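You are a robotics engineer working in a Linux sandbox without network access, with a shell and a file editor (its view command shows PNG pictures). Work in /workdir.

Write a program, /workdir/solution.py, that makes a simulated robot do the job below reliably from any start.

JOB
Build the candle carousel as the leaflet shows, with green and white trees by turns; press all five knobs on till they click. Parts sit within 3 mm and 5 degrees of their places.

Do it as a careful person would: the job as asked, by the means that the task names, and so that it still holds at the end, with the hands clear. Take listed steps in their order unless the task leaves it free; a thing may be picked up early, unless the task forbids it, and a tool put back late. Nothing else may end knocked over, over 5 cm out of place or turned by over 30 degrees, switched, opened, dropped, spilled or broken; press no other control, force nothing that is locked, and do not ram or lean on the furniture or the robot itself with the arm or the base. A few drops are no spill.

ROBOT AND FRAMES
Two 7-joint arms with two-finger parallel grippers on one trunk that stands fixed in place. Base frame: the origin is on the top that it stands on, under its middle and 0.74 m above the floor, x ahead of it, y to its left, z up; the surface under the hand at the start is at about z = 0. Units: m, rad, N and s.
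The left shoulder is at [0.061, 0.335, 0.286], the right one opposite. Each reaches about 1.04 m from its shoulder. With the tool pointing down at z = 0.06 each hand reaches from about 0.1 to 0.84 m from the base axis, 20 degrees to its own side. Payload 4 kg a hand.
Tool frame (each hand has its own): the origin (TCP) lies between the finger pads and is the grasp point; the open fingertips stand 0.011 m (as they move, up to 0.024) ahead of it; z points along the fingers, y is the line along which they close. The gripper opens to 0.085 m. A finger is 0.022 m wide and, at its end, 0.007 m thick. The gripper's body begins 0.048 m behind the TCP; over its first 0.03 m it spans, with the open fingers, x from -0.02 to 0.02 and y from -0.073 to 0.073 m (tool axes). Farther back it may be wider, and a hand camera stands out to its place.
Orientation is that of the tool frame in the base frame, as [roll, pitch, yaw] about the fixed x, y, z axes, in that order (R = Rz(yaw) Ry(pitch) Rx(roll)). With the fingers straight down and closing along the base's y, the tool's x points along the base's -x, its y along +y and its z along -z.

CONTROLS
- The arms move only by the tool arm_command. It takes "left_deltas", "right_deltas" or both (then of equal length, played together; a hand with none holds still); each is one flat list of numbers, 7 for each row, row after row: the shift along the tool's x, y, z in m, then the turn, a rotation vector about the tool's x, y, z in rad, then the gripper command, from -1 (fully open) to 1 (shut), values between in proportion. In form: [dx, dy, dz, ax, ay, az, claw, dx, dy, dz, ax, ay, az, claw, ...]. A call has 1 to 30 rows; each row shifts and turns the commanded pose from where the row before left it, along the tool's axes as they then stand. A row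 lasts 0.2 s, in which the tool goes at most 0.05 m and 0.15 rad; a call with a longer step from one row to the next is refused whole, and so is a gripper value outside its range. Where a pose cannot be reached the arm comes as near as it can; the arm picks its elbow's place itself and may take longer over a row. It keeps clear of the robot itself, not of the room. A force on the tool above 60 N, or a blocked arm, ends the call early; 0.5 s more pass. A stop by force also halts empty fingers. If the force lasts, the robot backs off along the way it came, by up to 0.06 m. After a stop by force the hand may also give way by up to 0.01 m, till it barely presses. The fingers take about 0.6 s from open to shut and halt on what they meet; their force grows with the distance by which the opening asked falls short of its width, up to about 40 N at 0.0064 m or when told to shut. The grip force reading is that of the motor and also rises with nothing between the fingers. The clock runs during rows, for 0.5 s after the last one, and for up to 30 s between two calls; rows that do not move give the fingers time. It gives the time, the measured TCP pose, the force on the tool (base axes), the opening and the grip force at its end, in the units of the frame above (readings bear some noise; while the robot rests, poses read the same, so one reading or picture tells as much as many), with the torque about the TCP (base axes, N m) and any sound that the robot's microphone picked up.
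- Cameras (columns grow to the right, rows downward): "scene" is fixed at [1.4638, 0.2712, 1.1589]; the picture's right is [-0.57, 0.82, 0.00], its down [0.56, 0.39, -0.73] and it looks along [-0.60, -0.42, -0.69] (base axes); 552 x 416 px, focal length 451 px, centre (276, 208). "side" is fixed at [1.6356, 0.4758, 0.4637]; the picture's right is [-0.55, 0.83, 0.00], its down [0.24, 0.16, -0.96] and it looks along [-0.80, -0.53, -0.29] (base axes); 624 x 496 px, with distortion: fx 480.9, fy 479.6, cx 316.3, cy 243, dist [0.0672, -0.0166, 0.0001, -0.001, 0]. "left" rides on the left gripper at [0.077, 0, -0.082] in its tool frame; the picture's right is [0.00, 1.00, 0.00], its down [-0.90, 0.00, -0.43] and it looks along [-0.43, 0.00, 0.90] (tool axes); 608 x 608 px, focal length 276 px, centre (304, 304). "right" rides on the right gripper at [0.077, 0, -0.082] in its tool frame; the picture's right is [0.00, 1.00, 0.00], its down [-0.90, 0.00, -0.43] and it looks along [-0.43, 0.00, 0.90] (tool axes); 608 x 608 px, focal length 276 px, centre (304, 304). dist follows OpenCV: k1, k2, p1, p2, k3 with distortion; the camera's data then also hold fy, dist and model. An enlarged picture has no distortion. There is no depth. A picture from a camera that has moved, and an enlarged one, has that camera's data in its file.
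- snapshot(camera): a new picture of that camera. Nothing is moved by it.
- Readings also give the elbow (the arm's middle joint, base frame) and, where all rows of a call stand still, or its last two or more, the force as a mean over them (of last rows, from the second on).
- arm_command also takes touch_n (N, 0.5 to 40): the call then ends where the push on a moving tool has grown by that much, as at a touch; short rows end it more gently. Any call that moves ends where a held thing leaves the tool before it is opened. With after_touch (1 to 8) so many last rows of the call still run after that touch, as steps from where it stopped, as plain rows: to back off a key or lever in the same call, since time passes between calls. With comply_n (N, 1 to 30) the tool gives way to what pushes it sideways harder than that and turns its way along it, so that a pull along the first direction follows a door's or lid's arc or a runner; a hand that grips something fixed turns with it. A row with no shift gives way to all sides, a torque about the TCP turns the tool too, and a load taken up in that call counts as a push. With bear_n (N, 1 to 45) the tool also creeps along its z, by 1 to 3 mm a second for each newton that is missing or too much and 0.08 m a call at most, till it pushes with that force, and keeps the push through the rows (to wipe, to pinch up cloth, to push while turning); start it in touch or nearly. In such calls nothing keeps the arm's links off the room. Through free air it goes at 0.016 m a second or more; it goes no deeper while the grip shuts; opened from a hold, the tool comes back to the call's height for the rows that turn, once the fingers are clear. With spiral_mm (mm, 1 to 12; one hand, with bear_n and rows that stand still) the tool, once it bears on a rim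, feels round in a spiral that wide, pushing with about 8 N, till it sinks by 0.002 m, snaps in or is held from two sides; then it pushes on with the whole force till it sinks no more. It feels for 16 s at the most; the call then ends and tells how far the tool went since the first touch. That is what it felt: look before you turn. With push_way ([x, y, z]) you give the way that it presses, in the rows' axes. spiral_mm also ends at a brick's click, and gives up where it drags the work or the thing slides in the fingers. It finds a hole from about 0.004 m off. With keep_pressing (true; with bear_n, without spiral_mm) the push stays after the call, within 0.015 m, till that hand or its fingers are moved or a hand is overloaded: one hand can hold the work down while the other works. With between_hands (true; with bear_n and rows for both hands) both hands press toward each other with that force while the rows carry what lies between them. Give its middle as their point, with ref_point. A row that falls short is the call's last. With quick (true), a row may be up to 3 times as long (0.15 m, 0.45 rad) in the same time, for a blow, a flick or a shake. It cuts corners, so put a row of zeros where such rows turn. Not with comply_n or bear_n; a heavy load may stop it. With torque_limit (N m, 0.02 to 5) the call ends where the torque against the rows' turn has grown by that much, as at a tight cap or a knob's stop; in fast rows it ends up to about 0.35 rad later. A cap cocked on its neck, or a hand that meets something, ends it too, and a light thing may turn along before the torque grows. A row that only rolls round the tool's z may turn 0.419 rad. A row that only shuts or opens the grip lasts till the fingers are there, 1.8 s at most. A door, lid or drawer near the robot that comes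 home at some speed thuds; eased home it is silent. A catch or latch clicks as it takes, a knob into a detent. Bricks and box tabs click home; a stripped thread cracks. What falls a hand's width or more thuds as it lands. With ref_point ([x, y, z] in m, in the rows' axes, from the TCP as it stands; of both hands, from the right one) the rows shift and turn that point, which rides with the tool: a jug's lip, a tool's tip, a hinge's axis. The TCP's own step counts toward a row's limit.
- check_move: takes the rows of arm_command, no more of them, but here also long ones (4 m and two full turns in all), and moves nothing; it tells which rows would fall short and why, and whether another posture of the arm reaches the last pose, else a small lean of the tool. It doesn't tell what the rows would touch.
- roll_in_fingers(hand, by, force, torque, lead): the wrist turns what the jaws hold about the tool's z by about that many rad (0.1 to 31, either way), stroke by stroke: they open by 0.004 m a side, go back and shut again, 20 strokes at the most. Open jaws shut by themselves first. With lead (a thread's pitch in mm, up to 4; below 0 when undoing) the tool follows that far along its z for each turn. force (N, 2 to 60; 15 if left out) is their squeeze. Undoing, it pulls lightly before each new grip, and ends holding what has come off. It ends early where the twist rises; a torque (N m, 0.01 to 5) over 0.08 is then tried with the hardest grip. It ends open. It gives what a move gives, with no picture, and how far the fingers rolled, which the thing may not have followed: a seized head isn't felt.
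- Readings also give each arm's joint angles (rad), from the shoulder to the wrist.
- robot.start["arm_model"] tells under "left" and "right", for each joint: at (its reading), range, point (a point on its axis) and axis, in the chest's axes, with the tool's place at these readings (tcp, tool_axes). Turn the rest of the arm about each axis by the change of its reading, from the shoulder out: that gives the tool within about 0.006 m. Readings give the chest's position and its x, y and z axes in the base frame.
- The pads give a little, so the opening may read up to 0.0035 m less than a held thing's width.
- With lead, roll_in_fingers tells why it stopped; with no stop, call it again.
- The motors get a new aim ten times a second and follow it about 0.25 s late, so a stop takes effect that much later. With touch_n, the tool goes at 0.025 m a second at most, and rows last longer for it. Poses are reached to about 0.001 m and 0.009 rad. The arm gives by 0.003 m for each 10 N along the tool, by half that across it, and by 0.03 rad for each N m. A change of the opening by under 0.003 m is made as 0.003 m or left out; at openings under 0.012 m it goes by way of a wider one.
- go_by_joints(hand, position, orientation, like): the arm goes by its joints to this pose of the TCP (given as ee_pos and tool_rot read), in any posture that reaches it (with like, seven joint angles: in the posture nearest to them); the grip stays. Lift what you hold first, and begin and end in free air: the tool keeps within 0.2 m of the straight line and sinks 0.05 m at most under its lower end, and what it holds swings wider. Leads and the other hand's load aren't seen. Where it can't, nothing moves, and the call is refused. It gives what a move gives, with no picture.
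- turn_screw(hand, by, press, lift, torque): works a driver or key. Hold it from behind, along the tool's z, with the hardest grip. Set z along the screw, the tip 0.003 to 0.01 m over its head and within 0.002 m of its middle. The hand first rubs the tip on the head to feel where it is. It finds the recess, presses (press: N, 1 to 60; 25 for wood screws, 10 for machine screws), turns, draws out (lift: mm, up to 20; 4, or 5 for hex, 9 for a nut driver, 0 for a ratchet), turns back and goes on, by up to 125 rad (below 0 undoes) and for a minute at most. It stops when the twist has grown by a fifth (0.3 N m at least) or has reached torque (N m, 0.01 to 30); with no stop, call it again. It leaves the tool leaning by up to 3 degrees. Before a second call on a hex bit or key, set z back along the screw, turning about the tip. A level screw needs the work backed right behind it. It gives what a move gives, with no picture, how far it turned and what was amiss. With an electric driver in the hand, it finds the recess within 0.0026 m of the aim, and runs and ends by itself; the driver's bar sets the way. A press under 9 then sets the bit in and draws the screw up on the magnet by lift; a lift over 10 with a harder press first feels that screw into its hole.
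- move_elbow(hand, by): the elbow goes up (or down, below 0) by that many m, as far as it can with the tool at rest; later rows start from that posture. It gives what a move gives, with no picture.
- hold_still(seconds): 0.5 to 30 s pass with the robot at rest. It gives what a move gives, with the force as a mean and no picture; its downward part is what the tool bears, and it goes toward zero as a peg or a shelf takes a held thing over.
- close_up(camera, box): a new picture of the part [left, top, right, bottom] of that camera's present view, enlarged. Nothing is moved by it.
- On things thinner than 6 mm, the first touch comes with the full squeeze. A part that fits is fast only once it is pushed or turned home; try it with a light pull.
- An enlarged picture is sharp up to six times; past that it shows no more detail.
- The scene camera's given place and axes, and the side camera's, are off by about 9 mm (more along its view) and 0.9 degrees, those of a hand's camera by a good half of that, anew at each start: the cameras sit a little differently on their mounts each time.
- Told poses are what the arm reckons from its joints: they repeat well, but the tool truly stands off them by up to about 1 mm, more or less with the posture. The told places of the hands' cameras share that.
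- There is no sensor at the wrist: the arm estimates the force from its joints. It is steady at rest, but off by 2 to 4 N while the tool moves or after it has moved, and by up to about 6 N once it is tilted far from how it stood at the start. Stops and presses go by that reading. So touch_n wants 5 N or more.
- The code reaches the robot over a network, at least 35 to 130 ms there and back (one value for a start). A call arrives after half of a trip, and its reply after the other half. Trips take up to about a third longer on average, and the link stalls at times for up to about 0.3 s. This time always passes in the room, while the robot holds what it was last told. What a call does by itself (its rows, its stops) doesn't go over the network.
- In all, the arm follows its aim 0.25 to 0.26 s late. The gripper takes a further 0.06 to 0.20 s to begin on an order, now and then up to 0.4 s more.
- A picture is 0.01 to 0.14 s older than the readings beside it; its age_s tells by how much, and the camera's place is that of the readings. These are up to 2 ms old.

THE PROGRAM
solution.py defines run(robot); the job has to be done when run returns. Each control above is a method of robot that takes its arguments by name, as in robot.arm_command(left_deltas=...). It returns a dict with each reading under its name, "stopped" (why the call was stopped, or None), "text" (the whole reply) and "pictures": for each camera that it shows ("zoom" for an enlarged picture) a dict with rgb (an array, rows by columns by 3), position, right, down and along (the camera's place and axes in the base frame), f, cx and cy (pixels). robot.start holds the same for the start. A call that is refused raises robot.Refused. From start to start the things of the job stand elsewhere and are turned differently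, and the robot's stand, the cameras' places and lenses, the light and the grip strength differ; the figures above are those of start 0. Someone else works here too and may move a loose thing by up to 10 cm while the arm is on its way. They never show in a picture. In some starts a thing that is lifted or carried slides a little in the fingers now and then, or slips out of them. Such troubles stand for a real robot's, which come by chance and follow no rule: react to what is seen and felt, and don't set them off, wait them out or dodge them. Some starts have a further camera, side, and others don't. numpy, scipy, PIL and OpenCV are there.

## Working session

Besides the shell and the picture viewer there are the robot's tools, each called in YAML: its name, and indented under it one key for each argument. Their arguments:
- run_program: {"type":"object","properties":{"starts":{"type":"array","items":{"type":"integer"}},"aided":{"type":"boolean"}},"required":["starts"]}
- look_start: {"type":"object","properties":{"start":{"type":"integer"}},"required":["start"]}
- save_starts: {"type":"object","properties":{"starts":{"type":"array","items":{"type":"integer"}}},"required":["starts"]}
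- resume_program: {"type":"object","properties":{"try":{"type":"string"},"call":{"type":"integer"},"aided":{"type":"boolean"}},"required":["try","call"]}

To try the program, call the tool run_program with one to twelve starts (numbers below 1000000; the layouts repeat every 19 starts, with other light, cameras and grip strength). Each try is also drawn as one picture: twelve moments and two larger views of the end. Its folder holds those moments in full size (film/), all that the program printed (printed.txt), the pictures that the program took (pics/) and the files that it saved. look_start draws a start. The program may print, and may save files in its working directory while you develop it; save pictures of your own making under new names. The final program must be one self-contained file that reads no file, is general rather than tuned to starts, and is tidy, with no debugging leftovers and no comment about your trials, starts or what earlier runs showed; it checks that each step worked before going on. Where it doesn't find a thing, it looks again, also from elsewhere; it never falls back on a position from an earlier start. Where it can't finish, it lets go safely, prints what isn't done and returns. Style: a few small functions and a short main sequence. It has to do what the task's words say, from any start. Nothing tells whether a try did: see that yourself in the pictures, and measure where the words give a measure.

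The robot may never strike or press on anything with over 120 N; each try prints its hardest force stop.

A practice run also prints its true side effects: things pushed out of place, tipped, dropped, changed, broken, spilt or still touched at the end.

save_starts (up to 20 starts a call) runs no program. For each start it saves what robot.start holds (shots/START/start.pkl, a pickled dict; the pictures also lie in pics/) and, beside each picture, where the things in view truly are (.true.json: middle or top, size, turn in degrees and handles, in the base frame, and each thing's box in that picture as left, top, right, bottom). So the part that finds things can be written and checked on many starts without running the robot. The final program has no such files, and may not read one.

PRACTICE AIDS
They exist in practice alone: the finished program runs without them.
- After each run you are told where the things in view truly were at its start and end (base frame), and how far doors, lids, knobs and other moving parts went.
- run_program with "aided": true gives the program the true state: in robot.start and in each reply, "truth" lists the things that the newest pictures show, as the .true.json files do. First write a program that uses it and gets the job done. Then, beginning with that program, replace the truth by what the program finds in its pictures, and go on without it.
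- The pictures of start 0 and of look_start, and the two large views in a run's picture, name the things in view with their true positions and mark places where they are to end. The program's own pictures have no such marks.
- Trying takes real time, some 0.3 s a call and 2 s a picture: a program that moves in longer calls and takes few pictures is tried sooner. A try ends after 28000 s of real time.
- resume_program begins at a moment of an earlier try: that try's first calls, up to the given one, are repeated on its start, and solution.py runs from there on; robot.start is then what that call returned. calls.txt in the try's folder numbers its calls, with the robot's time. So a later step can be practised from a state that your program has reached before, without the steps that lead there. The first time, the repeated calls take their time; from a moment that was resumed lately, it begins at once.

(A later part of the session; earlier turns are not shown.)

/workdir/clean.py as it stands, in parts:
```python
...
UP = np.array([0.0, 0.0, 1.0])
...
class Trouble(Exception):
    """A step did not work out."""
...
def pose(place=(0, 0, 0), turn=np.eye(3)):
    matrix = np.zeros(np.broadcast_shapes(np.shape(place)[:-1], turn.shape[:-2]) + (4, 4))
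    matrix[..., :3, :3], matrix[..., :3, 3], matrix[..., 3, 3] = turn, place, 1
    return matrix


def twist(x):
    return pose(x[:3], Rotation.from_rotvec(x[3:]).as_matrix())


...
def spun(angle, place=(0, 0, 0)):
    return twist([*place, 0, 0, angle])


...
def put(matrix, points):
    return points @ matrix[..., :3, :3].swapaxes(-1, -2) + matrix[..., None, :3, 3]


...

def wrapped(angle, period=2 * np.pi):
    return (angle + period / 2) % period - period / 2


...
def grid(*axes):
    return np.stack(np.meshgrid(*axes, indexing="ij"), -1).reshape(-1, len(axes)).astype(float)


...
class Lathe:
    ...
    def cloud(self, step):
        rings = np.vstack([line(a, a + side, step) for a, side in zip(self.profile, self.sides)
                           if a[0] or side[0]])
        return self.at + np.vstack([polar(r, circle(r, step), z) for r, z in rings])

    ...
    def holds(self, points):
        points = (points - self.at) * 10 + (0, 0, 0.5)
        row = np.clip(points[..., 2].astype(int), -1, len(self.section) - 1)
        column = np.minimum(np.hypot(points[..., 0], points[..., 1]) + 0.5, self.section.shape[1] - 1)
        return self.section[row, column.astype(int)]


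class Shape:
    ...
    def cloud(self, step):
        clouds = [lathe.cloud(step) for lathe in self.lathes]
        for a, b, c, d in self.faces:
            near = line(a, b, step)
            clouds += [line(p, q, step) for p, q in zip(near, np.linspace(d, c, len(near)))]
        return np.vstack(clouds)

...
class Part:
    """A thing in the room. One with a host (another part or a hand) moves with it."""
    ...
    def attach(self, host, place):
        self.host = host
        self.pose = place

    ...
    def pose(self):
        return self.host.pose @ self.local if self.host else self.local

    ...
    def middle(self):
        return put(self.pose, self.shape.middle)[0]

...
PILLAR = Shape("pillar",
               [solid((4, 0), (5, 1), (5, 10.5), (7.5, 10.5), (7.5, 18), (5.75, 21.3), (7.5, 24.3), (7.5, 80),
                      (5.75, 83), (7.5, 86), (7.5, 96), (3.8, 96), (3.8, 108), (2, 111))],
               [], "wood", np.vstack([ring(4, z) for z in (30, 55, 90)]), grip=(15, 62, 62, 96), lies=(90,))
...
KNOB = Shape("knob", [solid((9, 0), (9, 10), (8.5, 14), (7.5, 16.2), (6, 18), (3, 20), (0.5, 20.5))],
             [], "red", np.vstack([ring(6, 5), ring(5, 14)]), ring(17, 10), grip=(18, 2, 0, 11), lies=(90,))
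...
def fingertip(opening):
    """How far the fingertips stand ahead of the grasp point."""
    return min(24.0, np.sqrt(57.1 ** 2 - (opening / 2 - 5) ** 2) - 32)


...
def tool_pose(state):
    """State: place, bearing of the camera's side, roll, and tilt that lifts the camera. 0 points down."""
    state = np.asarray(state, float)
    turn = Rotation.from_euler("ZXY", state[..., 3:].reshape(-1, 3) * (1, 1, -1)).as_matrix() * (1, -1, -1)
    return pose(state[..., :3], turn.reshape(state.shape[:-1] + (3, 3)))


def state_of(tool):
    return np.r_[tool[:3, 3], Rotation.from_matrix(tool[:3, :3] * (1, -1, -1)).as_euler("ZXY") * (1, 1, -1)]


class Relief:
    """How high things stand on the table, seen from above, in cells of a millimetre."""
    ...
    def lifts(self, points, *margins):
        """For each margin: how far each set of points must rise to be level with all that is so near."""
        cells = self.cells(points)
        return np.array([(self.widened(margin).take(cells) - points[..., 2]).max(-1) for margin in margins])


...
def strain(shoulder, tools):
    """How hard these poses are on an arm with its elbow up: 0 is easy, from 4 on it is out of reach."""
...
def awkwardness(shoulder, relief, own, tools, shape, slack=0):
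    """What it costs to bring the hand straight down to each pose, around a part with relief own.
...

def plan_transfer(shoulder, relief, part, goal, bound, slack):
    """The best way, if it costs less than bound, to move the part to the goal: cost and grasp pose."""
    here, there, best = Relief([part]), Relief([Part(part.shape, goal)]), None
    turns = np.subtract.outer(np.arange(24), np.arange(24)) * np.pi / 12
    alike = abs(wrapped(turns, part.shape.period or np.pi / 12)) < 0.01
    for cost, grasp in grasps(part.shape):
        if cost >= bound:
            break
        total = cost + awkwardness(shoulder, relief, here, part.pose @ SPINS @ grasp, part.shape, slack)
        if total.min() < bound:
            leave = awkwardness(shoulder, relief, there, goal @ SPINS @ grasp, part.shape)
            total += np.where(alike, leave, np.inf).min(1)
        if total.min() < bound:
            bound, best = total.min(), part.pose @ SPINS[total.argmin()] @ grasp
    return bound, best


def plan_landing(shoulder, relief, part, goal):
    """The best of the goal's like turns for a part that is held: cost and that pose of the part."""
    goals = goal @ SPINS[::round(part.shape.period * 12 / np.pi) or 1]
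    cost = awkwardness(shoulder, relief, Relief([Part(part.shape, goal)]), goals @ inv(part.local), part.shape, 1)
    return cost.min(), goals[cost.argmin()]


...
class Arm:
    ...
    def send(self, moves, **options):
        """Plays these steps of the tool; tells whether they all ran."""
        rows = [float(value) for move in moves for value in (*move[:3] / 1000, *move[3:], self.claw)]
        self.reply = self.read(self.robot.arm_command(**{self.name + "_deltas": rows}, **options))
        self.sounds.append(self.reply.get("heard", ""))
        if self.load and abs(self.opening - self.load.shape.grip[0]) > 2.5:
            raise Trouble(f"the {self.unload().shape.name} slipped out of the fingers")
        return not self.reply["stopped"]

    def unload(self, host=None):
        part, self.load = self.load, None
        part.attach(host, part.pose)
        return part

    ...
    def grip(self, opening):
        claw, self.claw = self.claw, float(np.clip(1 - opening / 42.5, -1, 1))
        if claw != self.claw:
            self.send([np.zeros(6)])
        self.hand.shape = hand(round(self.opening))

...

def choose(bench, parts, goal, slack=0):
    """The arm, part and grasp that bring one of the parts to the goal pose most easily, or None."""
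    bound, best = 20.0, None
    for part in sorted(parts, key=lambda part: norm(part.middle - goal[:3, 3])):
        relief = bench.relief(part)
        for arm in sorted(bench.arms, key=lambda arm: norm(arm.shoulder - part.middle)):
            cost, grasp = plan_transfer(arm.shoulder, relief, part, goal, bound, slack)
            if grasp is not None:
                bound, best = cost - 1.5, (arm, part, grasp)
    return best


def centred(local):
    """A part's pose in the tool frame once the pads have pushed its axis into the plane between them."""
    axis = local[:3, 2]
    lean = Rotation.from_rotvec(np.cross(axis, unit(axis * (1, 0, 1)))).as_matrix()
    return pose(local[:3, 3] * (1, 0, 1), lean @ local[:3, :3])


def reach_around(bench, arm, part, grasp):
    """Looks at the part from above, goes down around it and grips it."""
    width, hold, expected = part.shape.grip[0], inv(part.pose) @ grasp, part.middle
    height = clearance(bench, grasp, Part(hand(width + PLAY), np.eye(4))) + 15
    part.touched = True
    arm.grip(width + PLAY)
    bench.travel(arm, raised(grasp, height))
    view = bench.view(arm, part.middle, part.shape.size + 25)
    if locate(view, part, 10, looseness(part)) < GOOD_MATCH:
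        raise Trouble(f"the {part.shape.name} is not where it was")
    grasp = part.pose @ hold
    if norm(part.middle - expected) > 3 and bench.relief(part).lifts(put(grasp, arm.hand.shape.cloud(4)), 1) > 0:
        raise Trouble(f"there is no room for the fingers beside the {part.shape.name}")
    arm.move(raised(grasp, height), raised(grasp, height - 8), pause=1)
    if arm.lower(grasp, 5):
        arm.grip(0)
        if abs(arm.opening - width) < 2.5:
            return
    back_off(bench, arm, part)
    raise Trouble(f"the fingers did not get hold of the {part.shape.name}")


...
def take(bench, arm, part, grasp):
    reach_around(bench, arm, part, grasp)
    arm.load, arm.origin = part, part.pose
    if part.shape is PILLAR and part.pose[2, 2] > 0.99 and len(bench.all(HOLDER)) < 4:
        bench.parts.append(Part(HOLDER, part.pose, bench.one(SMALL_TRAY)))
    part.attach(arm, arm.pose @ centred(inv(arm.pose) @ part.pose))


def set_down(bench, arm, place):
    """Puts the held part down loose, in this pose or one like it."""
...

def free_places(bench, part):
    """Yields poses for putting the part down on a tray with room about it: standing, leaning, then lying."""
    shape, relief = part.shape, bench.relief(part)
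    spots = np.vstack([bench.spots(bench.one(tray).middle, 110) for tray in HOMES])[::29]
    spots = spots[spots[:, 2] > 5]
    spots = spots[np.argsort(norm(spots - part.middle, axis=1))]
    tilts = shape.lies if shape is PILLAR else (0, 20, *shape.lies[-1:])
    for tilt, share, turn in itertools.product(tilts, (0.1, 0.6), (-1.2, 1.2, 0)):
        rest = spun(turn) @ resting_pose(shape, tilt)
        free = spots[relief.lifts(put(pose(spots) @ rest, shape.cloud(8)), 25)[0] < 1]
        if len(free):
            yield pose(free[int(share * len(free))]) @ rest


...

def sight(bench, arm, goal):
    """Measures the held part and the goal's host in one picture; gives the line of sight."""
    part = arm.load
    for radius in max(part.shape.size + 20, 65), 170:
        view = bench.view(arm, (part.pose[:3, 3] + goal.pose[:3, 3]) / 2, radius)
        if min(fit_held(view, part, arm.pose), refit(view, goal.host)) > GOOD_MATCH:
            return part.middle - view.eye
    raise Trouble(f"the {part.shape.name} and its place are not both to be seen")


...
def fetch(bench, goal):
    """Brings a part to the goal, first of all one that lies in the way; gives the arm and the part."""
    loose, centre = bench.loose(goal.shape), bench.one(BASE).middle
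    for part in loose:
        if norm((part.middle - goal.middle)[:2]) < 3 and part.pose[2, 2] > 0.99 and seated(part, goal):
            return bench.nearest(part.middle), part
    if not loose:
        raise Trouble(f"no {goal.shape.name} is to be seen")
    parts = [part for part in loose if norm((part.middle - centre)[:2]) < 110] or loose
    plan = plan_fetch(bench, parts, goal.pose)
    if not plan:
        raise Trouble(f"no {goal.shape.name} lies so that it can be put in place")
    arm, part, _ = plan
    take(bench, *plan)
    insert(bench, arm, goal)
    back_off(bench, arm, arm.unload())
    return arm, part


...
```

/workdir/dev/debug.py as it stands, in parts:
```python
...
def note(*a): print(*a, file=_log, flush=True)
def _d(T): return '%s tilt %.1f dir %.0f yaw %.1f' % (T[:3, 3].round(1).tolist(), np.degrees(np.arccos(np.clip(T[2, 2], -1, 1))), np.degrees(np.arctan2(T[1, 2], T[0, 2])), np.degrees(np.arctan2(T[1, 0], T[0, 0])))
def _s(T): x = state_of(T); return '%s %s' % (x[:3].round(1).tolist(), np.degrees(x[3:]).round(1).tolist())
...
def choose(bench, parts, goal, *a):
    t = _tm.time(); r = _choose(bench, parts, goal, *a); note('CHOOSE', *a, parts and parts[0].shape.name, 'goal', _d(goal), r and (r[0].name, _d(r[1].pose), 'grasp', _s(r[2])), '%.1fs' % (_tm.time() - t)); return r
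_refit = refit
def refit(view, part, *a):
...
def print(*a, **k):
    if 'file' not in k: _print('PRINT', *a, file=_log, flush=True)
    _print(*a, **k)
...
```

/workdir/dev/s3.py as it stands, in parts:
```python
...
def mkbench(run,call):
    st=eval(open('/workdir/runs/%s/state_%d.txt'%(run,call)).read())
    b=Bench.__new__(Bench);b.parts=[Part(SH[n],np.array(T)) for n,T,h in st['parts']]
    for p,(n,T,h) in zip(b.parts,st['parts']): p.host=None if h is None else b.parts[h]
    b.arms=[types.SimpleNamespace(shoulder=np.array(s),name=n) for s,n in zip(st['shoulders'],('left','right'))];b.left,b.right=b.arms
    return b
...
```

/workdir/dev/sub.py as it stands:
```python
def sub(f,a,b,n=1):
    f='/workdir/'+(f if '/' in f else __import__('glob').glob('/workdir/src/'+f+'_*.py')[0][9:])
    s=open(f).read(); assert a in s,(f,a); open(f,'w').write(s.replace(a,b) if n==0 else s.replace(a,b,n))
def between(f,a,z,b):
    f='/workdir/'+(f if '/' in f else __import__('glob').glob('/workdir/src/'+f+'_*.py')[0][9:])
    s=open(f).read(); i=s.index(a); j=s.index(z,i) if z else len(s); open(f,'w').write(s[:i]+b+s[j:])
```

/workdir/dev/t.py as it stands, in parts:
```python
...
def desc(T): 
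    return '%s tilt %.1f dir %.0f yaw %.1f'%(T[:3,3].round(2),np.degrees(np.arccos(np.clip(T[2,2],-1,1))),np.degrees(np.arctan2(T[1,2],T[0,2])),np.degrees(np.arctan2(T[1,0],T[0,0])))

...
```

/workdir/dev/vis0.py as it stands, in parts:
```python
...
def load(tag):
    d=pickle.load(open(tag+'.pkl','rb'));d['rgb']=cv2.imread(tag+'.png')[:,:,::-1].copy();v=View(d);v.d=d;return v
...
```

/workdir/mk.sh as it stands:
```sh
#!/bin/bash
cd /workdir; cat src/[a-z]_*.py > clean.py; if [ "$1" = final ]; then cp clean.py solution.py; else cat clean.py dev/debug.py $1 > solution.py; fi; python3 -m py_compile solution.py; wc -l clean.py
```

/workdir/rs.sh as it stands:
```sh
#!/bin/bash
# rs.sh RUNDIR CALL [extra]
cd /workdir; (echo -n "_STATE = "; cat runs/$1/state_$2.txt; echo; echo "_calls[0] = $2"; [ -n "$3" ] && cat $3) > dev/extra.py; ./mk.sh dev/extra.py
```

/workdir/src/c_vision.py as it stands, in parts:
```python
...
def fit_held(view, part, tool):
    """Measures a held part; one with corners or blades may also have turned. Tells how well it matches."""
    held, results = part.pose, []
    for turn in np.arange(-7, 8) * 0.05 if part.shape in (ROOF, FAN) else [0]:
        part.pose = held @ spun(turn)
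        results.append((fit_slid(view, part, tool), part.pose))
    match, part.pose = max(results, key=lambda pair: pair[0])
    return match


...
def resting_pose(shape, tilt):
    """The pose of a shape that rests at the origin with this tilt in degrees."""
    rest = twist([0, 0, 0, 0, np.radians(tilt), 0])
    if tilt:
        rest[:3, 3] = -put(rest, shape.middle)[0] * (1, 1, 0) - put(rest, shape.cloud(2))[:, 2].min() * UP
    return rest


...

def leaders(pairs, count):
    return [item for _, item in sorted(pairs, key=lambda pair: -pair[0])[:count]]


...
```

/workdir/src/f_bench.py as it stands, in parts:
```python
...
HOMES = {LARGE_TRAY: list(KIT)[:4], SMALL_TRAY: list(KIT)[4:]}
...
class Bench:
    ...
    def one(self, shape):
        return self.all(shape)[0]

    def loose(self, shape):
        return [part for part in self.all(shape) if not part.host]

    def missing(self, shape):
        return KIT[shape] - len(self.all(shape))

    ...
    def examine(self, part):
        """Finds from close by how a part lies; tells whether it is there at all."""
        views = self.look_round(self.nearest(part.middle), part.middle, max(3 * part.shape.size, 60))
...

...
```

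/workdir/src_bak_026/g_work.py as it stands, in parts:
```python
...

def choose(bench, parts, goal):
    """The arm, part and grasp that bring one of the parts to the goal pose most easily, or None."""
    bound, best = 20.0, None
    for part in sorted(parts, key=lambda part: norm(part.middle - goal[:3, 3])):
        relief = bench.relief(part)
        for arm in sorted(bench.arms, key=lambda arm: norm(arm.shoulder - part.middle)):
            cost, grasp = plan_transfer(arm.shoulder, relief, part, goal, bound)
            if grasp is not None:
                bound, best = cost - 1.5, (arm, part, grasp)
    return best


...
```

run_program:
  starts: [38,39,40,41,42,43,44,45]
  aided: true

```text
start 38: the program ran to its end; ended at 2235 s after 1118 calls; force stops 0; side effects: none; picture: runs/029_start38/film.png
truly, at the start (base frame, m): carousel base middle [0.624, -0.03, 0.017], turned 93.0 degrees; carousel turntable middle [0.545, 0.173, 0.084], turned 0.0 degrees; wooden tree middle [0.607, -0.405, 0.033], turned 0.0 degrees; carousel pillar middle [0.54, -0.405, 0.063], turned 0.0 degrees; carousel candle middle [0.74, -0.405, 0.015], turned 0.0 degrees; wooden tree middle [0.577, -0.275, 0.033], turned -51.0 degrees; carousel pillar middle [0.54, -0.338, 0.063], turned 0.0 degrees; carousel candle middle [0.74, -0.338, 0.015], turned 0.0 degrees; wooden tree middle [0.595, -0.341, 0.033], turned 171.0 degrees; carousel pillar middle [0.54, -0.272, 0.063], turned 0.0 degrees; carousel candle middle [0.74, -0.272, 0.015], turned 0.0 degrees; wooden tree middle [0.636, -0.246, 0.033], turned -103.0 degrees; carousel pillar middle [0.54, -0.205, 0.063], turned 0.0 degrees; carousel candle middle [0.74, -0.205, 0.015], turned 0.0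 degrees; carousel roof middle [0.554, 0.327, 0.016], turned 90.0 degrees; carousel fan middle [0.69, 0.21, 0.018], turned 0.0 degrees
truly, at the end (base frame, m): carousel base middle [0.624, -0.03, 0.017], turned 93.0 degrees; carousel turntable middle [0.624, -0.03, 0.097], turned 92.0 degrees; wooden tree middle [0.625, -0.063, 0.053], turned -119.0 degrees; carousel pillar middle [0.67, -0.072, 0.073], turned 19.0 degrees; carousel candle middle [0.628, -0.109, 0.025], turned 169.0 degrees; wooden tree middle [0.591, -0.03, 0.053], turned 117.0 degrees; carousel pillar middle [0.582, -0.078, 0.073], turned 4.0 degrees; carousel candle middle [0.546, -0.036, 0.025], turned -116.0 degrees; wooden tree middle [0.622, 0.003, 0.053], turned -100.0 degrees; carousel pillar middle [0.577, 0.012, 0.073], turned 4.0 degrees; carousel candle middle [0.619, 0.047, 0.025], turned 179.0 degrees; wooden tree middle [0.657, -0.029, 0.053], turned -83.0 degrees; carousel pillar middle [0.666, 0.017, 0.073], turned -57.0 degrees; carousel candle middle [0.702, -0.026, 0.025], turned -13.0 degrees; carousel roof middle [0.624, -0.03, 0.123], turned -176.0 degrees; carousel fan middle [0.623, -0.03, 0.154], turned -41.0 degrees
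the turntable is not where it was
the white tree slipped out of the fingers
the green tree slipped out of the fingers
the candle slipped out of the fingers
the candle slipped out of the fingers
the candle slipped out of the fingers
the roof slipped out of the fingers
the knob slipped out of the fingers

start 39: the program ran to its end; ended at 2296 s after 1143 calls; force stops 0; side effects: none; picture: runs/029_start39/film.png
truly, at the start (base frame, m): carousel base middle [0.557, 0.081, 0.017], turned 95.0 degrees; carousel turntable middle [0.495, 0.273, 0.084], turned 0.0 degrees; wooden tree middle [0.557, -0.305, 0.033], turned 0.0 degrees; carousel pillar middle [0.49, -0.305, 0.063], turned 0.0 degrees; carousel candle middle [0.69, -0.305, 0.015], turned 0.0 degrees; wooden tree middle [0.537, -0.195, 0.033], turned 160.0 degrees; carousel pillar middle [0.49, -0.238, 0.063], turned 0.0 degrees; carousel candle middle [0.69, -0.238, 0.015], turned 0.0 degrees; wooden tree middle [0.557, -0.238, 0.033], turned 0.0 degrees; carousel pillar middle [0.49, -0.172, 0.063], turned 0.0 degrees; carousel candle middle [0.69, -0.172, 0.015], turned 0.0 degrees; wooden tree middle [0.557, -0.105, 0.033], turned 0.0 degrees; carousel pillar middle [0.49, -0.105, 0.063], turned 0.0 degrees; carousel candle middle [0.69, -0.105, 0.015], turned 0.0 degrees; carousel roof middle [0.504, 0.427, 0.016], turned 90.0 degrees; carousel fan middle [0.64, 0.31, 0.018], turned 0.0 degrees
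truly, at the end (base frame, m): carousel base middle [0.557, 0.081, 0.017], turned 95.0 degrees; carousel turntable middle [0.556, 0.081, 0.097], turned 95.0 degrees; wooden tree middle [0.524, 0.078, 0.053], turned 153.0 degrees; carousel pillar middle [0.605, 0.04, 0.073], turned 78.0 degrees; carousel candle middle [0.564, 0.003, 0.025], turned -161.0 degrees; wooden tree middle [0.56, 0.049, 0.053], turned 75.0 degrees; carousel pillar middle [0.516, 0.033, 0.073], turned 5.0 degrees; carousel candle middle [0.479, 0.074, 0.025], turned 101.0 degrees; wooden tree middle [0.589, 0.084, 0.053], turned 50.0 degrees; carousel pillar middle [0.509, 0.122, 0.073], turned 6.0 degrees; carousel candle middle [0.55, 0.159, 0.025], turned 102.0 degrees; wooden tree middle [0.553, 0.114, 0.053], turned 35.0 degrees; carousel pillar middle [0.598, 0.129, 0.073], turned -55.0 degrees; carousel candle middle [0.635, 0.087, 0.025], turned 4.0 degrees; carousel roof middle [0.557, 0.082, 0.123], turned 5.0 degrees; carousel fan middle [0.557, 0.081, 0.154], turned -43.0 degrees
the pillar slipped out of the fingers
the candle slipped out of the fingers
the roof slipped out of the fingers
the knob slipped out of the fingers
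the knob slipped out of the fingers
the knob slipped out of the fingers
the fan slipped out of the fingers

start 40: the program ran to its end; ended at 2406 s after 1107 calls; force stops 0; side effects: none; picture: runs/029_start40/film.png
truly, at the start (base frame, m): carousel base middle [0.609, 0.055, 0.017], turned 90.0 degrees; carousel turntable middle [0.545, 0.273, 0.084], turned 0.0 degrees; wooden tree middle [0.607, -0.305, 0.033], turned 0.0 degrees; carousel pillar middle [0.54, -0.305, 0.063], turned 0.0 degrees; carousel candle middle [0.74, -0.305, 0.015], turned 0.0 degrees; wooden tree middle [0.607, -0.172, 0.033], turned 0.0 degrees; carousel pillar middle [0.54, -0.238, 0.063], turned 0.0 degrees; carousel candle middle [0.74, -0.238, 0.015], turned 0.0 degrees; wooden tree middle [0.579, -0.25, 0.033], turned -129.0 degrees; carousel pillar middle [0.54, -0.172, 0.063], turned 0.0 degrees; carousel candle middle [0.74, -0.172, 0.015], turned 0.0 degrees; wooden tree middle [0.607, -0.105, 0.033], turned 0.0 degrees; carousel pillar middle [0.54, -0.105, 0.063], turned 0.0 degrees; carousel candle middle [0.74, -0.105, 0.015], turned 0.0 degrees; carousel roof middle [0.554, 0.427, 0.016], turned 90.0 degrees; carousel fan middle [0.69, 0.31, 0.018], turned 0.0 degrees
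truly, at the end (base frame, m): carousel base middle [0.609, 0.055, 0.017], turned 90.0 degrees; carousel turntable middle [0.608, 0.055, 0.097], turned -180.0 degrees; wooden tree middle [0.576, 0.055, 0.053], turned 135.0 degrees; carousel pillar middle [0.654, 0.01, 0.073], turned -134.0 degrees; carousel candle middle [0.609, -0.023, 0.025], turned 10.0 degrees; wooden tree middle [0.608, 0.021, 0.053], turned -151.0 degrees; carousel pillar middle [0.564, 0.1, 0.073], turned 36.0 degrees; carousel candle middle [0.531, 0.056, 0.025], turned 37.0 degrees; wooden tree middle [0.642, 0.054, 0.053], turned -168.0 degrees; carousel pillar middle [0.654, 0.099, 0.073], turned -60.0 degrees; carousel candle middle [0.687, 0.054, 0.025], turned -15.0 degrees; wooden tree middle [0.608, 0.088, 0.053], turned 31.0 degrees; carousel pillar middle [0.564, 0.011, 0.073], turned 176.0 degrees; carousel candle middle [0.61, 0.133, 0.025], turned -55.0 degrees; carousel roof middle [0.609, 0.055, 0.123], turned 0.0 degrees; carousel fan middle [0.69, 0.31, 0.018], turned 0.0 degrees
the pillar slipped out of the fingers
the pillar slipped out of the fingers
the pillar slipped out of the fingers
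the candle slipped out of the fingers
the candle is not where it was
the roof slipped out of the fingers
the knob slipped out of the fingers
no knob lies so that it can be put in place
no knob lies so that it can be put in place
no knob lies so that it can be put in place
no knob lies so that it can be put in place
stopped, as a step went amiss 4 times
not done: 1 x fan
not done: 1 x top knob
not done: 1 x knob

start 41: the program ran to its end; ended at 1898 s after 917 calls; force stops 0; side effects: none; picture: runs/029_start41/film.png
truly, at the start (base frame, m): carousel base middle [0.563, 0.072, 0.017], turned 82.0 degrees; carousel turntable middle [0.495, 0.273, 0.084], turned 0.0 degrees; wooden tree middle [0.557, -0.305, 0.033], turned 0.0 degrees; carousel pillar middle [0.49, -0.305, 0.063], turned 0.0 degrees; carousel candle middle [0.69, -0.305, 0.015], turned 0.0 degrees; wooden tree middle [0.552, -0.15, 0.033], turned 149.0 degrees; carousel pillar middle [0.49, -0.238, 0.063], turned 0.0 degrees; carousel candle middle [0.69, -0.238, 0.015], turned 0.0 degrees; wooden tree middle [0.545, -0.214, 0.033], turned 33.0 degrees; carousel pillar middle [0.49, -0.172, 0.063], turned 0.0 degrees; carousel candle middle [0.69, -0.172, 0.015], turned 0.0 degrees; wooden tree middle [0.557, -0.105, 0.033], turned 0.0 degrees; carousel pillar middle [0.49, -0.105, 0.063], turned 0.0 degrees; carousel candle middle [0.69, -0.105, 0.015], turned 0.0 degrees; carousel roof middle [0.504, 0.427, 0.016], turned 90.0 degrees; carousel fan middle [0.64, 0.31, 0.018], turned 0.0 degrees
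truly, at the end (base frame, m): carousel base middle [0.563, 0.072, 0.017], turned 82.0 degrees; carousel turntable middle [0.563, 0.073, 0.097], turned -98.0 degrees; wooden tree middle [0.559, 0.04, 0.053], turned -128.0 degrees; carousel pillar middle [0.614, 0.11, 0.073], turned 112.0 degrees; carousel candle middle [0.641, 0.061, 0.025], turned -2.0 degrees; wooden tree middle [0.53, 0.077, 0.053], turned -39.0 degrees; carousel pillar middle [0.602, 0.021, 0.073], turned -69.0 degrees; carousel candle middle [0.553, -0.006, 0.025], turned -139.0 degrees; wooden tree middle [0.567, 0.105, 0.053], turned 130.0 degrees; carousel pillar middle [0.513, 0.034, 0.073], turned 82.0 degrees; carousel candle middle [0.486, 0.082, 0.025], turned 73.0 degrees; wooden tree middle [0.596, 0.068, 0.053], turned -82.0 degrees; carousel pillar middle [0.525, 0.123, 0.073], turned 82.0 degrees; carousel candle middle [0.575, 0.149, 0.025], turned -1.0 degrees; carousel roof middle [0.564, 0.072, 0.123], turned 81.0 degrees; carousel fan middle [0.639, 0.31, 0.018], turned 0.0 degrees
the turntable slipped out of the fingers
the candle slipped out of the fingers
the roof slipped out of the fingers
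the knob slipped out of the fingers
the knob slipped out of the fingers
no knob lies so that it can be put in place
no knob lies so that it can be put in place
no knob lies so that it can be put in place
stopped, as a step went amiss 4 times
not done: 1 x fan
not done: 1 x top knob
not done: 1 x knob

start 42: the program ran to its end; ended at 1691 s after 864 calls; force stops 0; side effects: none; picture: runs/029_start42/film.png
truly, at the start (base frame, m): carousel base middle [0.625, 0.004, 0.017], turned 95.0 degrees; carousel turntable middle [0.545, 0.223, 0.084], turned 0.0 degrees; wooden tree middle [0.607, -0.364, 0.033], turned 2.0 degrees; carousel pillar middle [0.54, -0.367, 0.063], turned 2.0 degrees; carousel candle middle [0.74, -0.358, 0.015], turned 2.0 degrees; wooden tree middle [0.568, -0.236, 0.033], turned 2.0 degrees; carousel pillar middle [0.537, -0.3, 0.063], turned 2.0 degrees; carousel candle middle [0.737, -0.292, 0.015], turned 2.0 degrees; wooden tree middle [0.604, -0.298, 0.033], turned 2.0 degrees; carousel pillar middle [0.535, -0.234, 0.063], turned 2.0 degrees; carousel candle middle [0.734, -0.225, 0.015], turned 2.0 degrees; wooden tree middle [0.624, -0.197, 0.033], turned -15.0 degrees; carousel pillar middle [0.532, -0.167, 0.063], turned 2.0 degrees; carousel candle middle [0.732, -0.159, 0.015], turned 2.0 degrees; carousel roof middle [0.554, 0.377, 0.016], turned 90.0 degrees; carousel fan middle [0.69, 0.26, 0.018], turned 0.0 degrees
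truly, at the end (base frame, m): carousel base middle [0.625, 0.004, 0.017], turned 95.0 degrees; carousel turntable middle [0.625, 0.004, 0.097], turned 95.0 degrees; wooden tree middle [0.592, 0.001, 0.054], turned 143.0 degrees; carousel pillar middle [0.673, -0.037, 0.073], turned -36.0 degrees; carousel candle middle [0.631, -0.074, 0.025], turned 13.0 degrees; wooden tree middle [0.627, -0.029, 0.054], turned -82.0 degrees; carousel pillar middle [0.584, -0.044, 0.073], turned 8.0 degrees; carousel candle middle [0.547, -0.003, 0.025], turned 56.0 degrees; wooden tree middle [0.657, 0.007, 0.053], turned -8.0 degrees; carousel pillar middle [0.577, 0.045, 0.073], turned 8.0 degrees; carousel candle middle [0.619, 0.082, 0.025], turned 76.0 degrees; wooden tree middle [0.622, 0.036, 0.053], turned 6.0 degrees; carousel pillar middle [0.666, 0.052, 0.073], turned -38.0 degrees; carousel candle middle [0.704, 0.01, 0.025], turned -6.0 degrees; carousel roof middle [0.625, 0.004, 0.123], turned 95.0 degrees; carousel fan middle [0.625, 0.004, 0.154], turned -41.0 degrees
the turntable slipped out of the fingers
the candle slipped out of the fingers
the knob slipped out of the fingers
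the knob slipped out of the fingers

start 43: the program ran to its end; ended at 2499 s after 1087 calls; force stops 0; side effects: none; picture: runs/029_start43/film.png
truly, at the start (base frame, m): carousel base middle [0.619, -0.019, 0.017], turned -89.0 degrees; carousel turntable middle [0.545, 0.173, 0.084], turned 0.0 degrees; wooden tree middle [0.585, -0.412, 0.033], turned -3.0 degrees; carousel pillar middle [0.518, -0.408, 0.063], turned -3.0 degrees; carousel candle middle [0.718, -0.42, 0.015], turned -3.0 degrees; wooden tree middle [0.579, -0.269, 0.033], turned 166.0 degrees; carousel pillar middle [0.522, -0.341, 0.063], turned -3.0 degrees; carousel candle middle [0.722, -0.354, 0.015], turned -3.0 degrees; wooden tree middle [0.591, -0.319, 0.033], turned -139.0 degrees; carousel pillar middle [0.526, -0.275, 0.063], turned -3.0 degrees; carousel candle middle [0.726, -0.287, 0.015], turned -3.0 degrees; wooden tree middle [0.607, -0.198, 0.033], turned 122.0 degrees; carousel pillar middle [0.53, -0.208, 0.063], turned -3.0 degrees; carousel candle middle [0.73, -0.22, 0.015], turned -3.0 degrees; carousel roof middle [0.554, 0.327, 0.016], turned 90.0 degrees; carousel fan middle [0.69, 0.21, 0.018], turned 0.0 degrees
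truly, at the end (base frame, m): carousel base middle [0.619, -0.019, 0.017], turned -89.0 degrees; carousel turntable middle [0.619, -0.019, 0.097], turned 92.0 degrees; wooden tree middle [0.62, -0.052, 0.053], turned -121.0 degrees; carousel pillar middle [0.549, -0.222, 0.062], turned -14.0 degrees; carousel candle middle [0.718, -0.42, 0.015], turned -3.0 degrees; wooden tree middle [0.585, -0.02, 0.053], turned -26.0 degrees; carousel pillar middle [0.575, 0.025, 0.073], turned -4.0 degrees; carousel candle middle [0.722, -0.353, 0.015], turned -3.0 degrees; wooden tree middle [0.618, 0.013, 0.053], turned -2.0 degrees; carousel pillar middle [0.663, 0.026, 0.073], turned -48.0 degrees; carousel candle middle [0.726, -0.287, 0.015], turned -3.0 degrees; wooden tree middle [0.652, -0.018, 0.053], turned -174.0 degrees; carousel pillar middle [0.64, -0.051, 0.037], turned -6.0 degrees; carousel candle middle [0.73, -0.22, 0.015], turned -3.0 degrees; carousel roof middle [0.554, 0.327, 0.016], turned 90.0 degrees; carousel fan middle [0.69, 0.21, 0.018], turned 0.0 degrees
the turntable slipped out of the fingers
the pillar slipped out of the fingers
the pillar slipped out of the fingers
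no pillar lies so that it can be put in place
no pillar lies so that it can be put in place
no pillar lies so that it can be put in place
stopped, as a step went amiss 4 times
not done: 1 x roof
not done: 1 x fan
not done: 1 x top knob
not done: 4 x candle
not done: 2 x pillar
not done: 4 x knob

start 44: the program ran to its end; ended at 2092 s after 1065 calls; force stops 0; side effects: none; picture: runs/029_start44/film.png
truly, at the start (base frame, m): carousel base middle [0.623, 0.026, 0.017], turned 90.0 degrees; carousel turntable middle [0.545, 0.224, 0.084], turned -2.0 degrees; wooden tree middle [0.602, -0.356, 0.033], turned -1.0 degrees; carousel pillar middle [0.535, -0.355, 0.063], turned -1.0 degrees; carousel candle middle [0.735, -0.357, 0.015], turned -1.0 degrees; wooden tree middle [0.603, -0.222, 0.033], turned -1.0 degrees; carousel pillar middle [0.536, -0.288, 0.063], turned -1.0 degrees; carousel candle middle [0.736, -0.29, 0.015], turned -1.0 degrees; wooden tree middle [0.591, -0.304, 0.033], turned 131.0 degrees; carousel pillar middle [0.537, -0.221, 0.063], turned -1.0 degrees; carousel candle middle [0.737, -0.224, 0.015], turned -1.0 degrees; wooden tree middle [0.579, -0.173, 0.033], turned -116.0 degrees; carousel pillar middle [0.537, -0.155, 0.063], turned -1.0 degrees; carousel candle middle [0.738, -0.157, 0.015], turned -1.0 degrees; carousel roof middle [0.56, 0.378, 0.016], turned 88.0 degrees; carousel fan middle [0.692, 0.256, 0.018], turned -2.0 degrees
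truly, at the end (base frame, m): carousel base middle [0.623, 0.026, 0.017], turned 90.0 degrees; carousel turntable middle [0.623, 0.026, 0.097], turned 179.0 degrees; wooden tree middle [0.623, -0.008, 0.053], turned -126.0 degrees; carousel pillar middle [0.668, -0.019, 0.073], turned -77.0 degrees; carousel candle middle [0.623, -0.053, 0.025], turned -12.0 degrees; wooden tree middle [0.59, 0.027, 0.053], turned -136.0 degrees; carousel pillar middle [0.579, -0.019, 0.073], turned -1.0 degrees; carousel candle middle [0.545, 0.025, 0.025], turned 44.0 degrees; wooden tree middle [0.624, 0.059, 0.053], turned 174.0 degrees; carousel pillar middle [0.578, 0.07, 0.073], turned 134.0 degrees; carousel candle middle [0.623, 0.104, 0.025], turned 81.0 degrees; wooden tree middle [0.656, 0.025, 0.053], turned -85.0 degrees; carousel pillar middle [0.668, 0.07, 0.073], turned -62.0 degrees; carousel candle middle [0.701, 0.026, 0.025], turned -12.0 degrees; carousel roof middle [0.623, 0.025, 0.123], turned 0.0 degrees; carousel fan middle [0.623, 0.026, 0.154], turned -45.0 degrees
the candle slipped out of the fingers
the candle slipped out of the fingers
the roof slipped out of the fingers
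the knob slipped out of the fingers
the knob slipped out of the fingers
the fan slipped out of the fingers

start 45: the program ran to its end; ended at 1821 s after 939 calls; force stops 0; side effects: none; picture: runs/029_start45/film.png
truly, at the start (base frame, m): carousel base middle [0.539, 0.067, 0.017], turned 81.0 degrees; carousel turntable middle [0.495, 0.273, 0.084], turned 0.0 degrees; wooden tree middle [0.557, -0.305, 0.033], turned 0.0 degrees; carousel pillar middle [0.49, -0.305, 0.063], turned 0.0 degrees; carousel candle middle [0.69, -0.305, 0.015], turned 0.0 degrees; wooden tree middle [0.53, -0.214, 0.033], turned 98.0 degrees; carousel pillar middle [0.49, -0.238, 0.063], turned 0.0 degrees; carousel candle middle [0.69, -0.238, 0.015], turned 0.0 degrees; wooden tree middle [0.559, -0.258, 0.033], turned -8.0 degrees; carousel pillar middle [0.49, -0.172, 0.063], turned 0.0 degrees; carousel candle middle [0.69, -0.172, 0.015], turned 0.0 degrees; wooden tree middle [0.551, -0.095, 0.033], turned -80.0 degrees; carousel pillar middle [0.49, -0.105, 0.063], turned 0.0 degrees; carousel candle middle [0.69, -0.105, 0.015], turned 0.0 degrees; carousel roof middle [0.504, 0.427, 0.016], turned 90.0 degrees; carousel fan middle [0.64, 0.31, 0.018], turned 0.0 degrees
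truly, at the end (base frame, m): carousel base middle [0.539, 0.067, 0.017], turned 81.0 degrees; carousel turntable middle [0.539, 0.067, 0.097], turned 81.0 degrees; wooden tree middle [0.534, 0.035, 0.053], turned -117.0 degrees; carousel pillar middle [0.59, 0.105, 0.073], turned 142.0 degrees; carousel candle middle [0.616, 0.056, 0.025], turned -17.0 degrees; wooden tree middle [0.571, 0.061, 0.053], turned 74.0 degrees; carousel pillar middle [0.576, 0.016, 0.073], turned 81.0 degrees; carousel candle middle [0.527, -0.01, 0.025], turned -100.0 degrees; wooden tree middle [0.544, 0.099, 0.053], turned 117.0 degrees; carousel pillar middle [0.489, 0.03, 0.073], turned -2.0 degrees; carousel candle middle [0.461, 0.078, 0.025], turned 74.0 degrees; wooden tree middle [0.507, 0.072, 0.053], turned 136.0 degrees; carousel pillar middle [0.502, 0.118, 0.073], turned 82.0 degrees; carousel candle middle [0.551, 0.145, 0.025], turned 56.0 degrees; carousel roof middle [0.539, 0.067, 0.123], turned 81.0 degrees; carousel fan middle [0.539, 0.067, 0.154], turned -99.0 degrees
the green tree slipped out of the fingers
the pillar slipped out of the fingers
the candle slipped out of the fingers
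the knob slipped out of the fingers
the knob slipped out of the fingers
```

```bash
cd /workdir; grep -c "FORCED" runs/029_start*/log.txt; for s in 40 41 43; do echo "=== $s"; ./lq 029 $s "CHOOSE" | tac | sed '/FORCED/q' | tac | head -14 | cut -c1-170; done
```

```text
runs/029_start38/log.txt:6
runs/029_start39/log.txt:7
runs/029_start40/log.txt:6
runs/029_start41/log.txt:5
runs/029_start42/log.txt:4
runs/029_start43/log.txt:3
runs/029_start44/log.txt:6
runs/029_start45/log.txt:5
=== 40
FORCED DROP knob [651.1 -43.8 124.5] tilt 0 dir 164 call 804
 SLIP at [650 -49.1 152.4] [72.6 0 19.9] None
PRINT the knob slipped out of the fingers
 POSE v133 knob m 0.52 tint 0.62 [720.4 -56.4 11.3] tilt 96.5 dir -157 
CHOOSE knob goal [654.6 99.3 119.5] tilt 0 dir -141 (right [676.1 -176.8 6] tilt 0 dir -158 grasp [674.3 -179.9 34] [60 0 15]) 1.6s
DONE knob call 885 
CHOOSE knob goal [564.5 99 119.5] tilt 0 dir -141 (right [630.2 -268 6] tilt 0 dir 113 grasp [628.1 -268 32.9] [0 0 5]) 1.0s
DONE knob call 918 
CHOOSE knob goal [564.3 10.6 119.4] tilt 0.1 dir -144 (right [672.5 -305.2 6] tilt 0 dir 121 grasp [672.5 -305.2 32] [75 0 0]) 1.7s
DONE knob call 947 
PRINT no knob lies so that it can be put in place
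 POSE v154 knob m 0.43 tint 0.62 [720.5 -56.4 9] tilt 90 dir -157 
PRINT no knob lies so that it can be put in place
 POSE v163 knob m 0.46 tint 0.62 [720.5 -57 7.9] tilt 81.2 dir -159 
=== 41
FORCED DROP knob [616.1 -67.5 94.4] tilt 0.3 dir -17 call 763
 SLIP at [613.3 -71.3 122.8] [52.7 0.4 9.5] None
PRINT the knob slipped out of the fingers
 POSE v129 knob m 0.60 tint 0.79 [638.2 -16.1 9.9] tilt 96.8 dir -117 
PRINT no knob lies so that it can be put in place
 POSE v138 knob m 0.59 tint 0.78 [638.2 -15.9 10] tilt 97 dir -117 
PRINT no knob lies so that it can be put in place
 POSE v147 knob m 0.58 tint 0.79 [638.1 -15.8 10.1] tilt 96.6 dir -117 
PRINT no knob lies so that it can be put in place
PRINT stopped as a step went amiss 4 times
PRINT not done: 1 x fan
PRINT not done: 1 x top knob
PRINT not done: 1 x knob
=== 43
FORCED DROP pillar [547.7 -221.9 56.8] tilt 0.2 dir 80 call 745
 SLIP at [548.1 -222.1 140.4] [0.4 -0.1 -0.1] None
PRINT the pillar slipped out of the fingers
 POSE v147 top knob m 0.44 tint 1.00 [694.2 325 18.4] tilt 112 dir 111 
 POSE v151 pillar m 0.49 tint 1.00 [548.3 -222.2 6] tilt 0 dir 0 TRUE err [-0.7 -0.2 -0.5] tilt 0
 POSE v155 pillar m 0.25 tint 1.00 [573.7 -68.9 -1.8] tilt 15.1 dir 99 TRUE err [-68.5 -3.5 14.8] tilt 76
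 POSE v158 pillar m 0.41 tint 1.00 [548.5 -222.1 6] tilt 0 dir 0 TRUE err [-0.5 -0.1 -0.5] tilt 0
 POSE v162 pillar m 0.25 tint 1.00 [651.7 -103.6 33] tilt 90 dir 104 TRUE err [-1.3 1.3 -4] tilt 76
 POSE v166 pillar m 0.13 tint 0.82 [606.9 215.7 22.5] tilt 90 dir -8 TRUE err [-1.1 182 -50.5] tilt 0
 POSE v170 pillar m 0.17 tint 1.00 [657.7 -97.5 44.4] tilt 109.7 dir 156 TRUE err [-30.1 -25.3 -11.3] tilt 76
 POSE v174 pillar m 0.24 tint 1.00 [650.7 -101.4 33] tilt 90 dir 103 TRUE err [-1.8 3.6 -4] tilt 76
 POSE v178 pillar m 0.19 tint 0.77 [629.9 259.4 14.2] tilt 84.3 dir -33 TRUE err [13.2 203.4 -53.3] tilt 0
 POSE v182 pillar m 0.23 tint 1.00 [669.4 -62.3 32.3] tilt 99.2 dir -174 TRUE err [-25.1 -16.7 -13.6] tilt 76
 POSE v186 pillar m 0.51 tint 1.00 [649.9 -103.1 23.1] tilt 75.5 dir 101 TRUE err [-0.6 0.6 -0.1] tilt 76
```

```bash
cd /workdir; cp -r src src_bak_029; PYTHONPATH=dev python3 - <<'EOF'
from sub import *
sub('d','''goal, bound, slack):''','''goal, bound):''')
sub('d','''@ grasp, part.shape, slack)''','''@ grasp, part.shape)''')
sub('g','def choose(bench, parts, goal, slack=0):','def choose(bench, parts, goal):')
sub('g','part, goal, bound, slack)','part, goal, bound)')
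sub('d','''def plan_landing(''','''def plan_pinch(shoulder, relief, part):
    """The best way to pinch a part anywhere and any way round, to get it out of a corner: cost and tool pose."""
    shape, axis, own, best = part.shape, part.pose[:3, 2], Relief([part]), (np.inf, None)
    turn, tilt, aside, depth = grid(np.arange(24) * np.pi / 12, np.arange(-2, 3) * 0.35, (-5, 0, 5), (3, 6)).T
    about = (tool_pose(np.c_[np.zeros((len(turn), 3)), turn + np.arctan2(axis[1], axis[0]), 0 * turn, tilt])
             @ pose(np.c_[aside, 0 * aside, depth - fingertip(shape.grip[0])]))
    poor = 6 * abs(about[:, :3, 1] @ axis) + abs(tilt) + abs(aside) / 3 + 9 / depth
    for height in np.arange(5, 2 * shape.middle[2] - 4, max(shape.size / 4, 5)):
        tools = pose(put(part.pose, height * UP)) @ about
        cost = poor + abs(height - np.mean(shape.grip[2:])) / 10 + awkwardness(shoulder, relief, own, tools, shape, 1)
        best = min(best, (cost.min(), tools[cost.argmin()]), key=merit)
    return best


def plan_landing(''')
sub('a','''def wrapped(''','''def merit(option):
    """Options are tuples that begin with their score or cost."""
    return option[0]


def wrapped(''')
for f in 'cf': sub(f,'key=lambda pair: pair[0]','key=merit',0)
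sub('c','''sorted(pairs, key=lambda pair: -pair[0])[:count]''','''sorted(options, key=merit, reverse=True)[:count]''')
sub('c','def leaders(pairs, count):','def leaders(options, count):')
sub('e','''        if self.load and abs(self.opening - self.load.shape.grip[0]) > 2.5:
''','''        if self.load and not self.holds(self.load):
''')
sub('e','''    def unload(self, host=None):
        part, self.load = self.load, None
        part.attach(host, part.pose)
''','''    def holds(self, part):
        return self.opening > 0.4 * part.shape.grip[0]

    def unload(self):
        part, self.load = self.load, None
        part.attach(None, part.pose)
''')
sub('g','''    axis = local[:3, 2]
''','''    axis = local[:3, 2]
    if abs(axis[1]) > 0.4:
        return local
''')
sub('g','''        if abs(arm.opening - width) < 2.5:
''','''        askew = abs(hold[2, 1]) > 0.1
        if arm.holds(part) if askew else abs(arm.opening - width) < 2.5:
''')
between('g','def free_places(','def sight(','''def free_places(bench, part, rests):
    """Yields poses for putting the part down on a tray with room about it, resting in one of these ways."""
    spots = np.vstack([bench.spots(bench.one(tray).middle, 110) for tray in HOMES])[::29]
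    spots, relief = spots[spots[:, 2] > 5], bench.relief(part)
    spots = spots[np.argsort(norm(spots - part.middle, axis=1))]
    for rest in rests:
        free = spots[relief.lifts(put(pose(spots) @ rest, part.shape.cloud(8)), 25)[0] < 1]
        yield from (pose(free[int(share * len(free))]) @ rest for share in (0.1, 0.6) if len(free))


def plan_staging(bench, parts, goal):
    """Arm, part, grasp and place for making a part easier to take; if it can be, easy enough for the goal."""
    first = None
    for part in parts:
        tilts = part.shape.lies if part.shape is PILLAR else (0, 20, *part.shape.lies[-1:])
        rests = [spun(turn) @ resting_pose(part.shape, tilt) for tilt in tilts for turn in (-1.2, 1.2, 0)]
        for place in free_places(bench, part, rests):
            plan = choose(bench, [part], place)
            if plan and choose(bench, [Part(part.shape, place)], goal):
                return *plan, place
            first = first or plan and (*plan, place)
    return first


def plan_rescue(bench, parts):
    """Arm, part, grasp and place for lifting a part out of a corner and onto a tray, just as it lies."""
    _, grasp, arm, part = min(((*plan_pinch(arm.shoulder, bench.relief(part), part), arm, part)
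                               for part in parts for arm in bench.arms), key=merit)
    if grasp is None:
        return None
    rest = pose(-np.r_[part.middle[:2], min(part.cloud(2)[:, 2].min(), part.pose[2, 3])]) @ part.pose
    places = sorted(free_places(bench, part, [rest]),
                    key=lambda place: strain(arm.shoulder, place @ inv(part.pose) @ grasp))
    return places and (arm, part, grasp, places[0])


def plan_fetch(bench, parts, goal):
    """Arm, part and grasp for bringing a part to the goal pose; moves one elsewhere first if need be."""
    for _ in range(4):
        plan = choose(bench, parts, goal)
        if plan:
            return plan
        detour = plan_staging(bench, parts, goal) or plan_rescue(bench, parts)
        if not detour:
            break
        arm, part, grasp, place = detour
        take(bench, arm, part, grasp)
        set_down(bench, arm, place)
        if not bench.examine(part):
            raise Trouble(f"the {part.shape.name} is not where it was put")
    raise Trouble(f"no {parts[0].shape.name} lies so that it can be put in place")


''')
sub('g','''    plan = plan_fetch(bench, parts, goal.pose)
    if not plan:
        raise Trouble(f"no {goal.shape.name} lies so that it can be put in place")
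    arm, part, _ = plan
    take(bench, *plan)
''','''    arm, part, grasp = plan_fetch(bench, parts, goal.pose)
    take(bench, arm, part, grasp)
''')
sub('dev/debug.py','''_refit = refit''','''_pr = plan_rescue
def plan_rescue(bench, parts):
    t = _tm.time(); r = _pr(bench, parts); note('CHOOSE RESCUE', r and (r[0].name, _d(r[1].pose), 'grasp', _s(r[2]), r[3][:3, 3].round().tolist()), '%.1fs' % (_tm.time() - t)); return r
_refit = refit''')
EOF
grep -n "unload(" src/*.py | cut -c1-110; awk 'length>120{print FILENAME": "FNR": "length}' src/*.py
cat > dev/s17.py <<'EOF'
from s3 import *
for run,shape,P in (('029_start40',KNOB,([720.5,-56.4,9],90,-157)),('029_start41',KNOB,([638.2,-16,9.9],96.8,-117)),('029_start43',PILLAR,([649.9,-103.1,23.1],75.5,101))):
    calls=sorted(int(f.split('_')[-1][:-4]) for f in glob.glob('/workdir/runs/%s/state_*'%run));print(calls[-3:])
    b=mkbench(run,calls[-1]);part=b.loose(shape)[0];part.pose=spun(np.radians(P[2]),P[0])@twist([0,0,0,0,np.radians(P[1]),0]);t0=time.time()
    r=plan_rescue(b,[part]);print(run,r and (r[0].name,r[2][:3,3],np.degrees(state_of(r[2])[3:]),desc(r[3]),plan_pinch(r[0].shoulder,b.relief(part),part)[0]),time.time()-t0)
EOF
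cd dev; python3 s17.py; cd ..; for s in 40 41 43; do grep -n "DONE\|FORCED" runs/029_start$s/log.txt | tail -5 | cut -c1-100; done
```

```text
src/e_arm.py:37:            raise Trouble(f"the {self.unload().shape.name} slipped out of the fingers")
src/e_arm.py:43:    def unload(self):
src/g_work.py:81:    back_off(bench, arm, arm.unload())
src/g_work.py:243:    back_off(bench, arm, arm.unload())
[885, 918, 947]
029_start40 ('right', array([711.12, -61.77,  27.62]), array([-97.  ,   0.  , -20.05]), '[ 635.74 -120.37   14.99] tilt 90.0 dir -157 yaw -157.0', np.float64(17.862819089373296)) 0.8419458866119385
[628, 658, 748]
029_start41 ('right', array([637.61, -30.89,  28.44]), array([-57.  ,  -0.  , -20.05]), '[ 571.27 -126.25   16.12] tilt 96.8 dir -117 yaw 63.0', np.float64(9.684289389147683)) 0.7716429233551025
[340, 717, 736]
029_start43 ('right', array([646.06, -90.12,  48.83]), array([86.,  0., -0.]), '[ 595.66 -277.47   10.62] tilt 75.5 dir 101 yaw 101.0', np.float64(12.879018017378865)) 1.1985809803009033
1123:DONE roof call 786 TRUE err [-0.3, -0.5, 0.5] tilt 0 yaw 0.0
1147:FORCED DROP knob [651.1, -43.8, 124.5] tilt 0.0 dir 164 yaw -17.5 call 804
1259:DONE knob call 885 
1304:DONE knob call 918 
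1345:DONE knob call 947 
897:DONE knob call 628 
939:DONE knob call 658 
961:FORCED DROP knob [606.8, -185.3, 51.7] tilt 0.1 dir 17 yaw 1.3 call 674
1063:DONE knob call 748 
1084:FORCED DROP knob [616.1, -67.5, 94.4] tilt 0.3 dir -17 yaw -21.8 call 763
479:DONE white tree call 340 TRUE err [1.4, -0.3, -1.0] tilt 0 yaw -26.0
492:FORCED DROP pillar [658.7, -105.8, 62.6] tilt 0.1 dir 94 yaw -19.4 call 350
963:DONE pillar call 717 TRUE err [0.2, 0.3, 0.0] tilt 0 yaw -48.0
989:DONE pillar call 736 TRUE err [-0.7, -0.3, 0.0] tilt 0 yaw -4.0
1001:FORCED DROP pillar [547.7, -221.9, 56.8] tilt 0.2 dir 80 yaw 0.5 call 745
```

```bash
cd /workdir; cat > dev/x5.py <<'EOF'
# stops once all parts of the shape _STOP are in (development only)
_inst5 = install
def install(bench, shape, host, seat):
    p = _inst5(bench, shape, host, seat)
    if shape.name == _STOP and not bench.loose(shape) and not bench.missing(shape): raise KeyboardInterrupt
    return p
_run5 = run
def run(robot):
    try: _run5(robot)
    except KeyboardInterrupt: pass
EOF
(echo "_STOP='knob'"; cat dev/x5.py) > dev/x5k.py; (echo "_STOP='pillar'"; cat dev/x5.py) > dev/x5p.py; ./rs.sh 029_start40 947 dev/x5k.py
```

```text
1463 clean.py
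```

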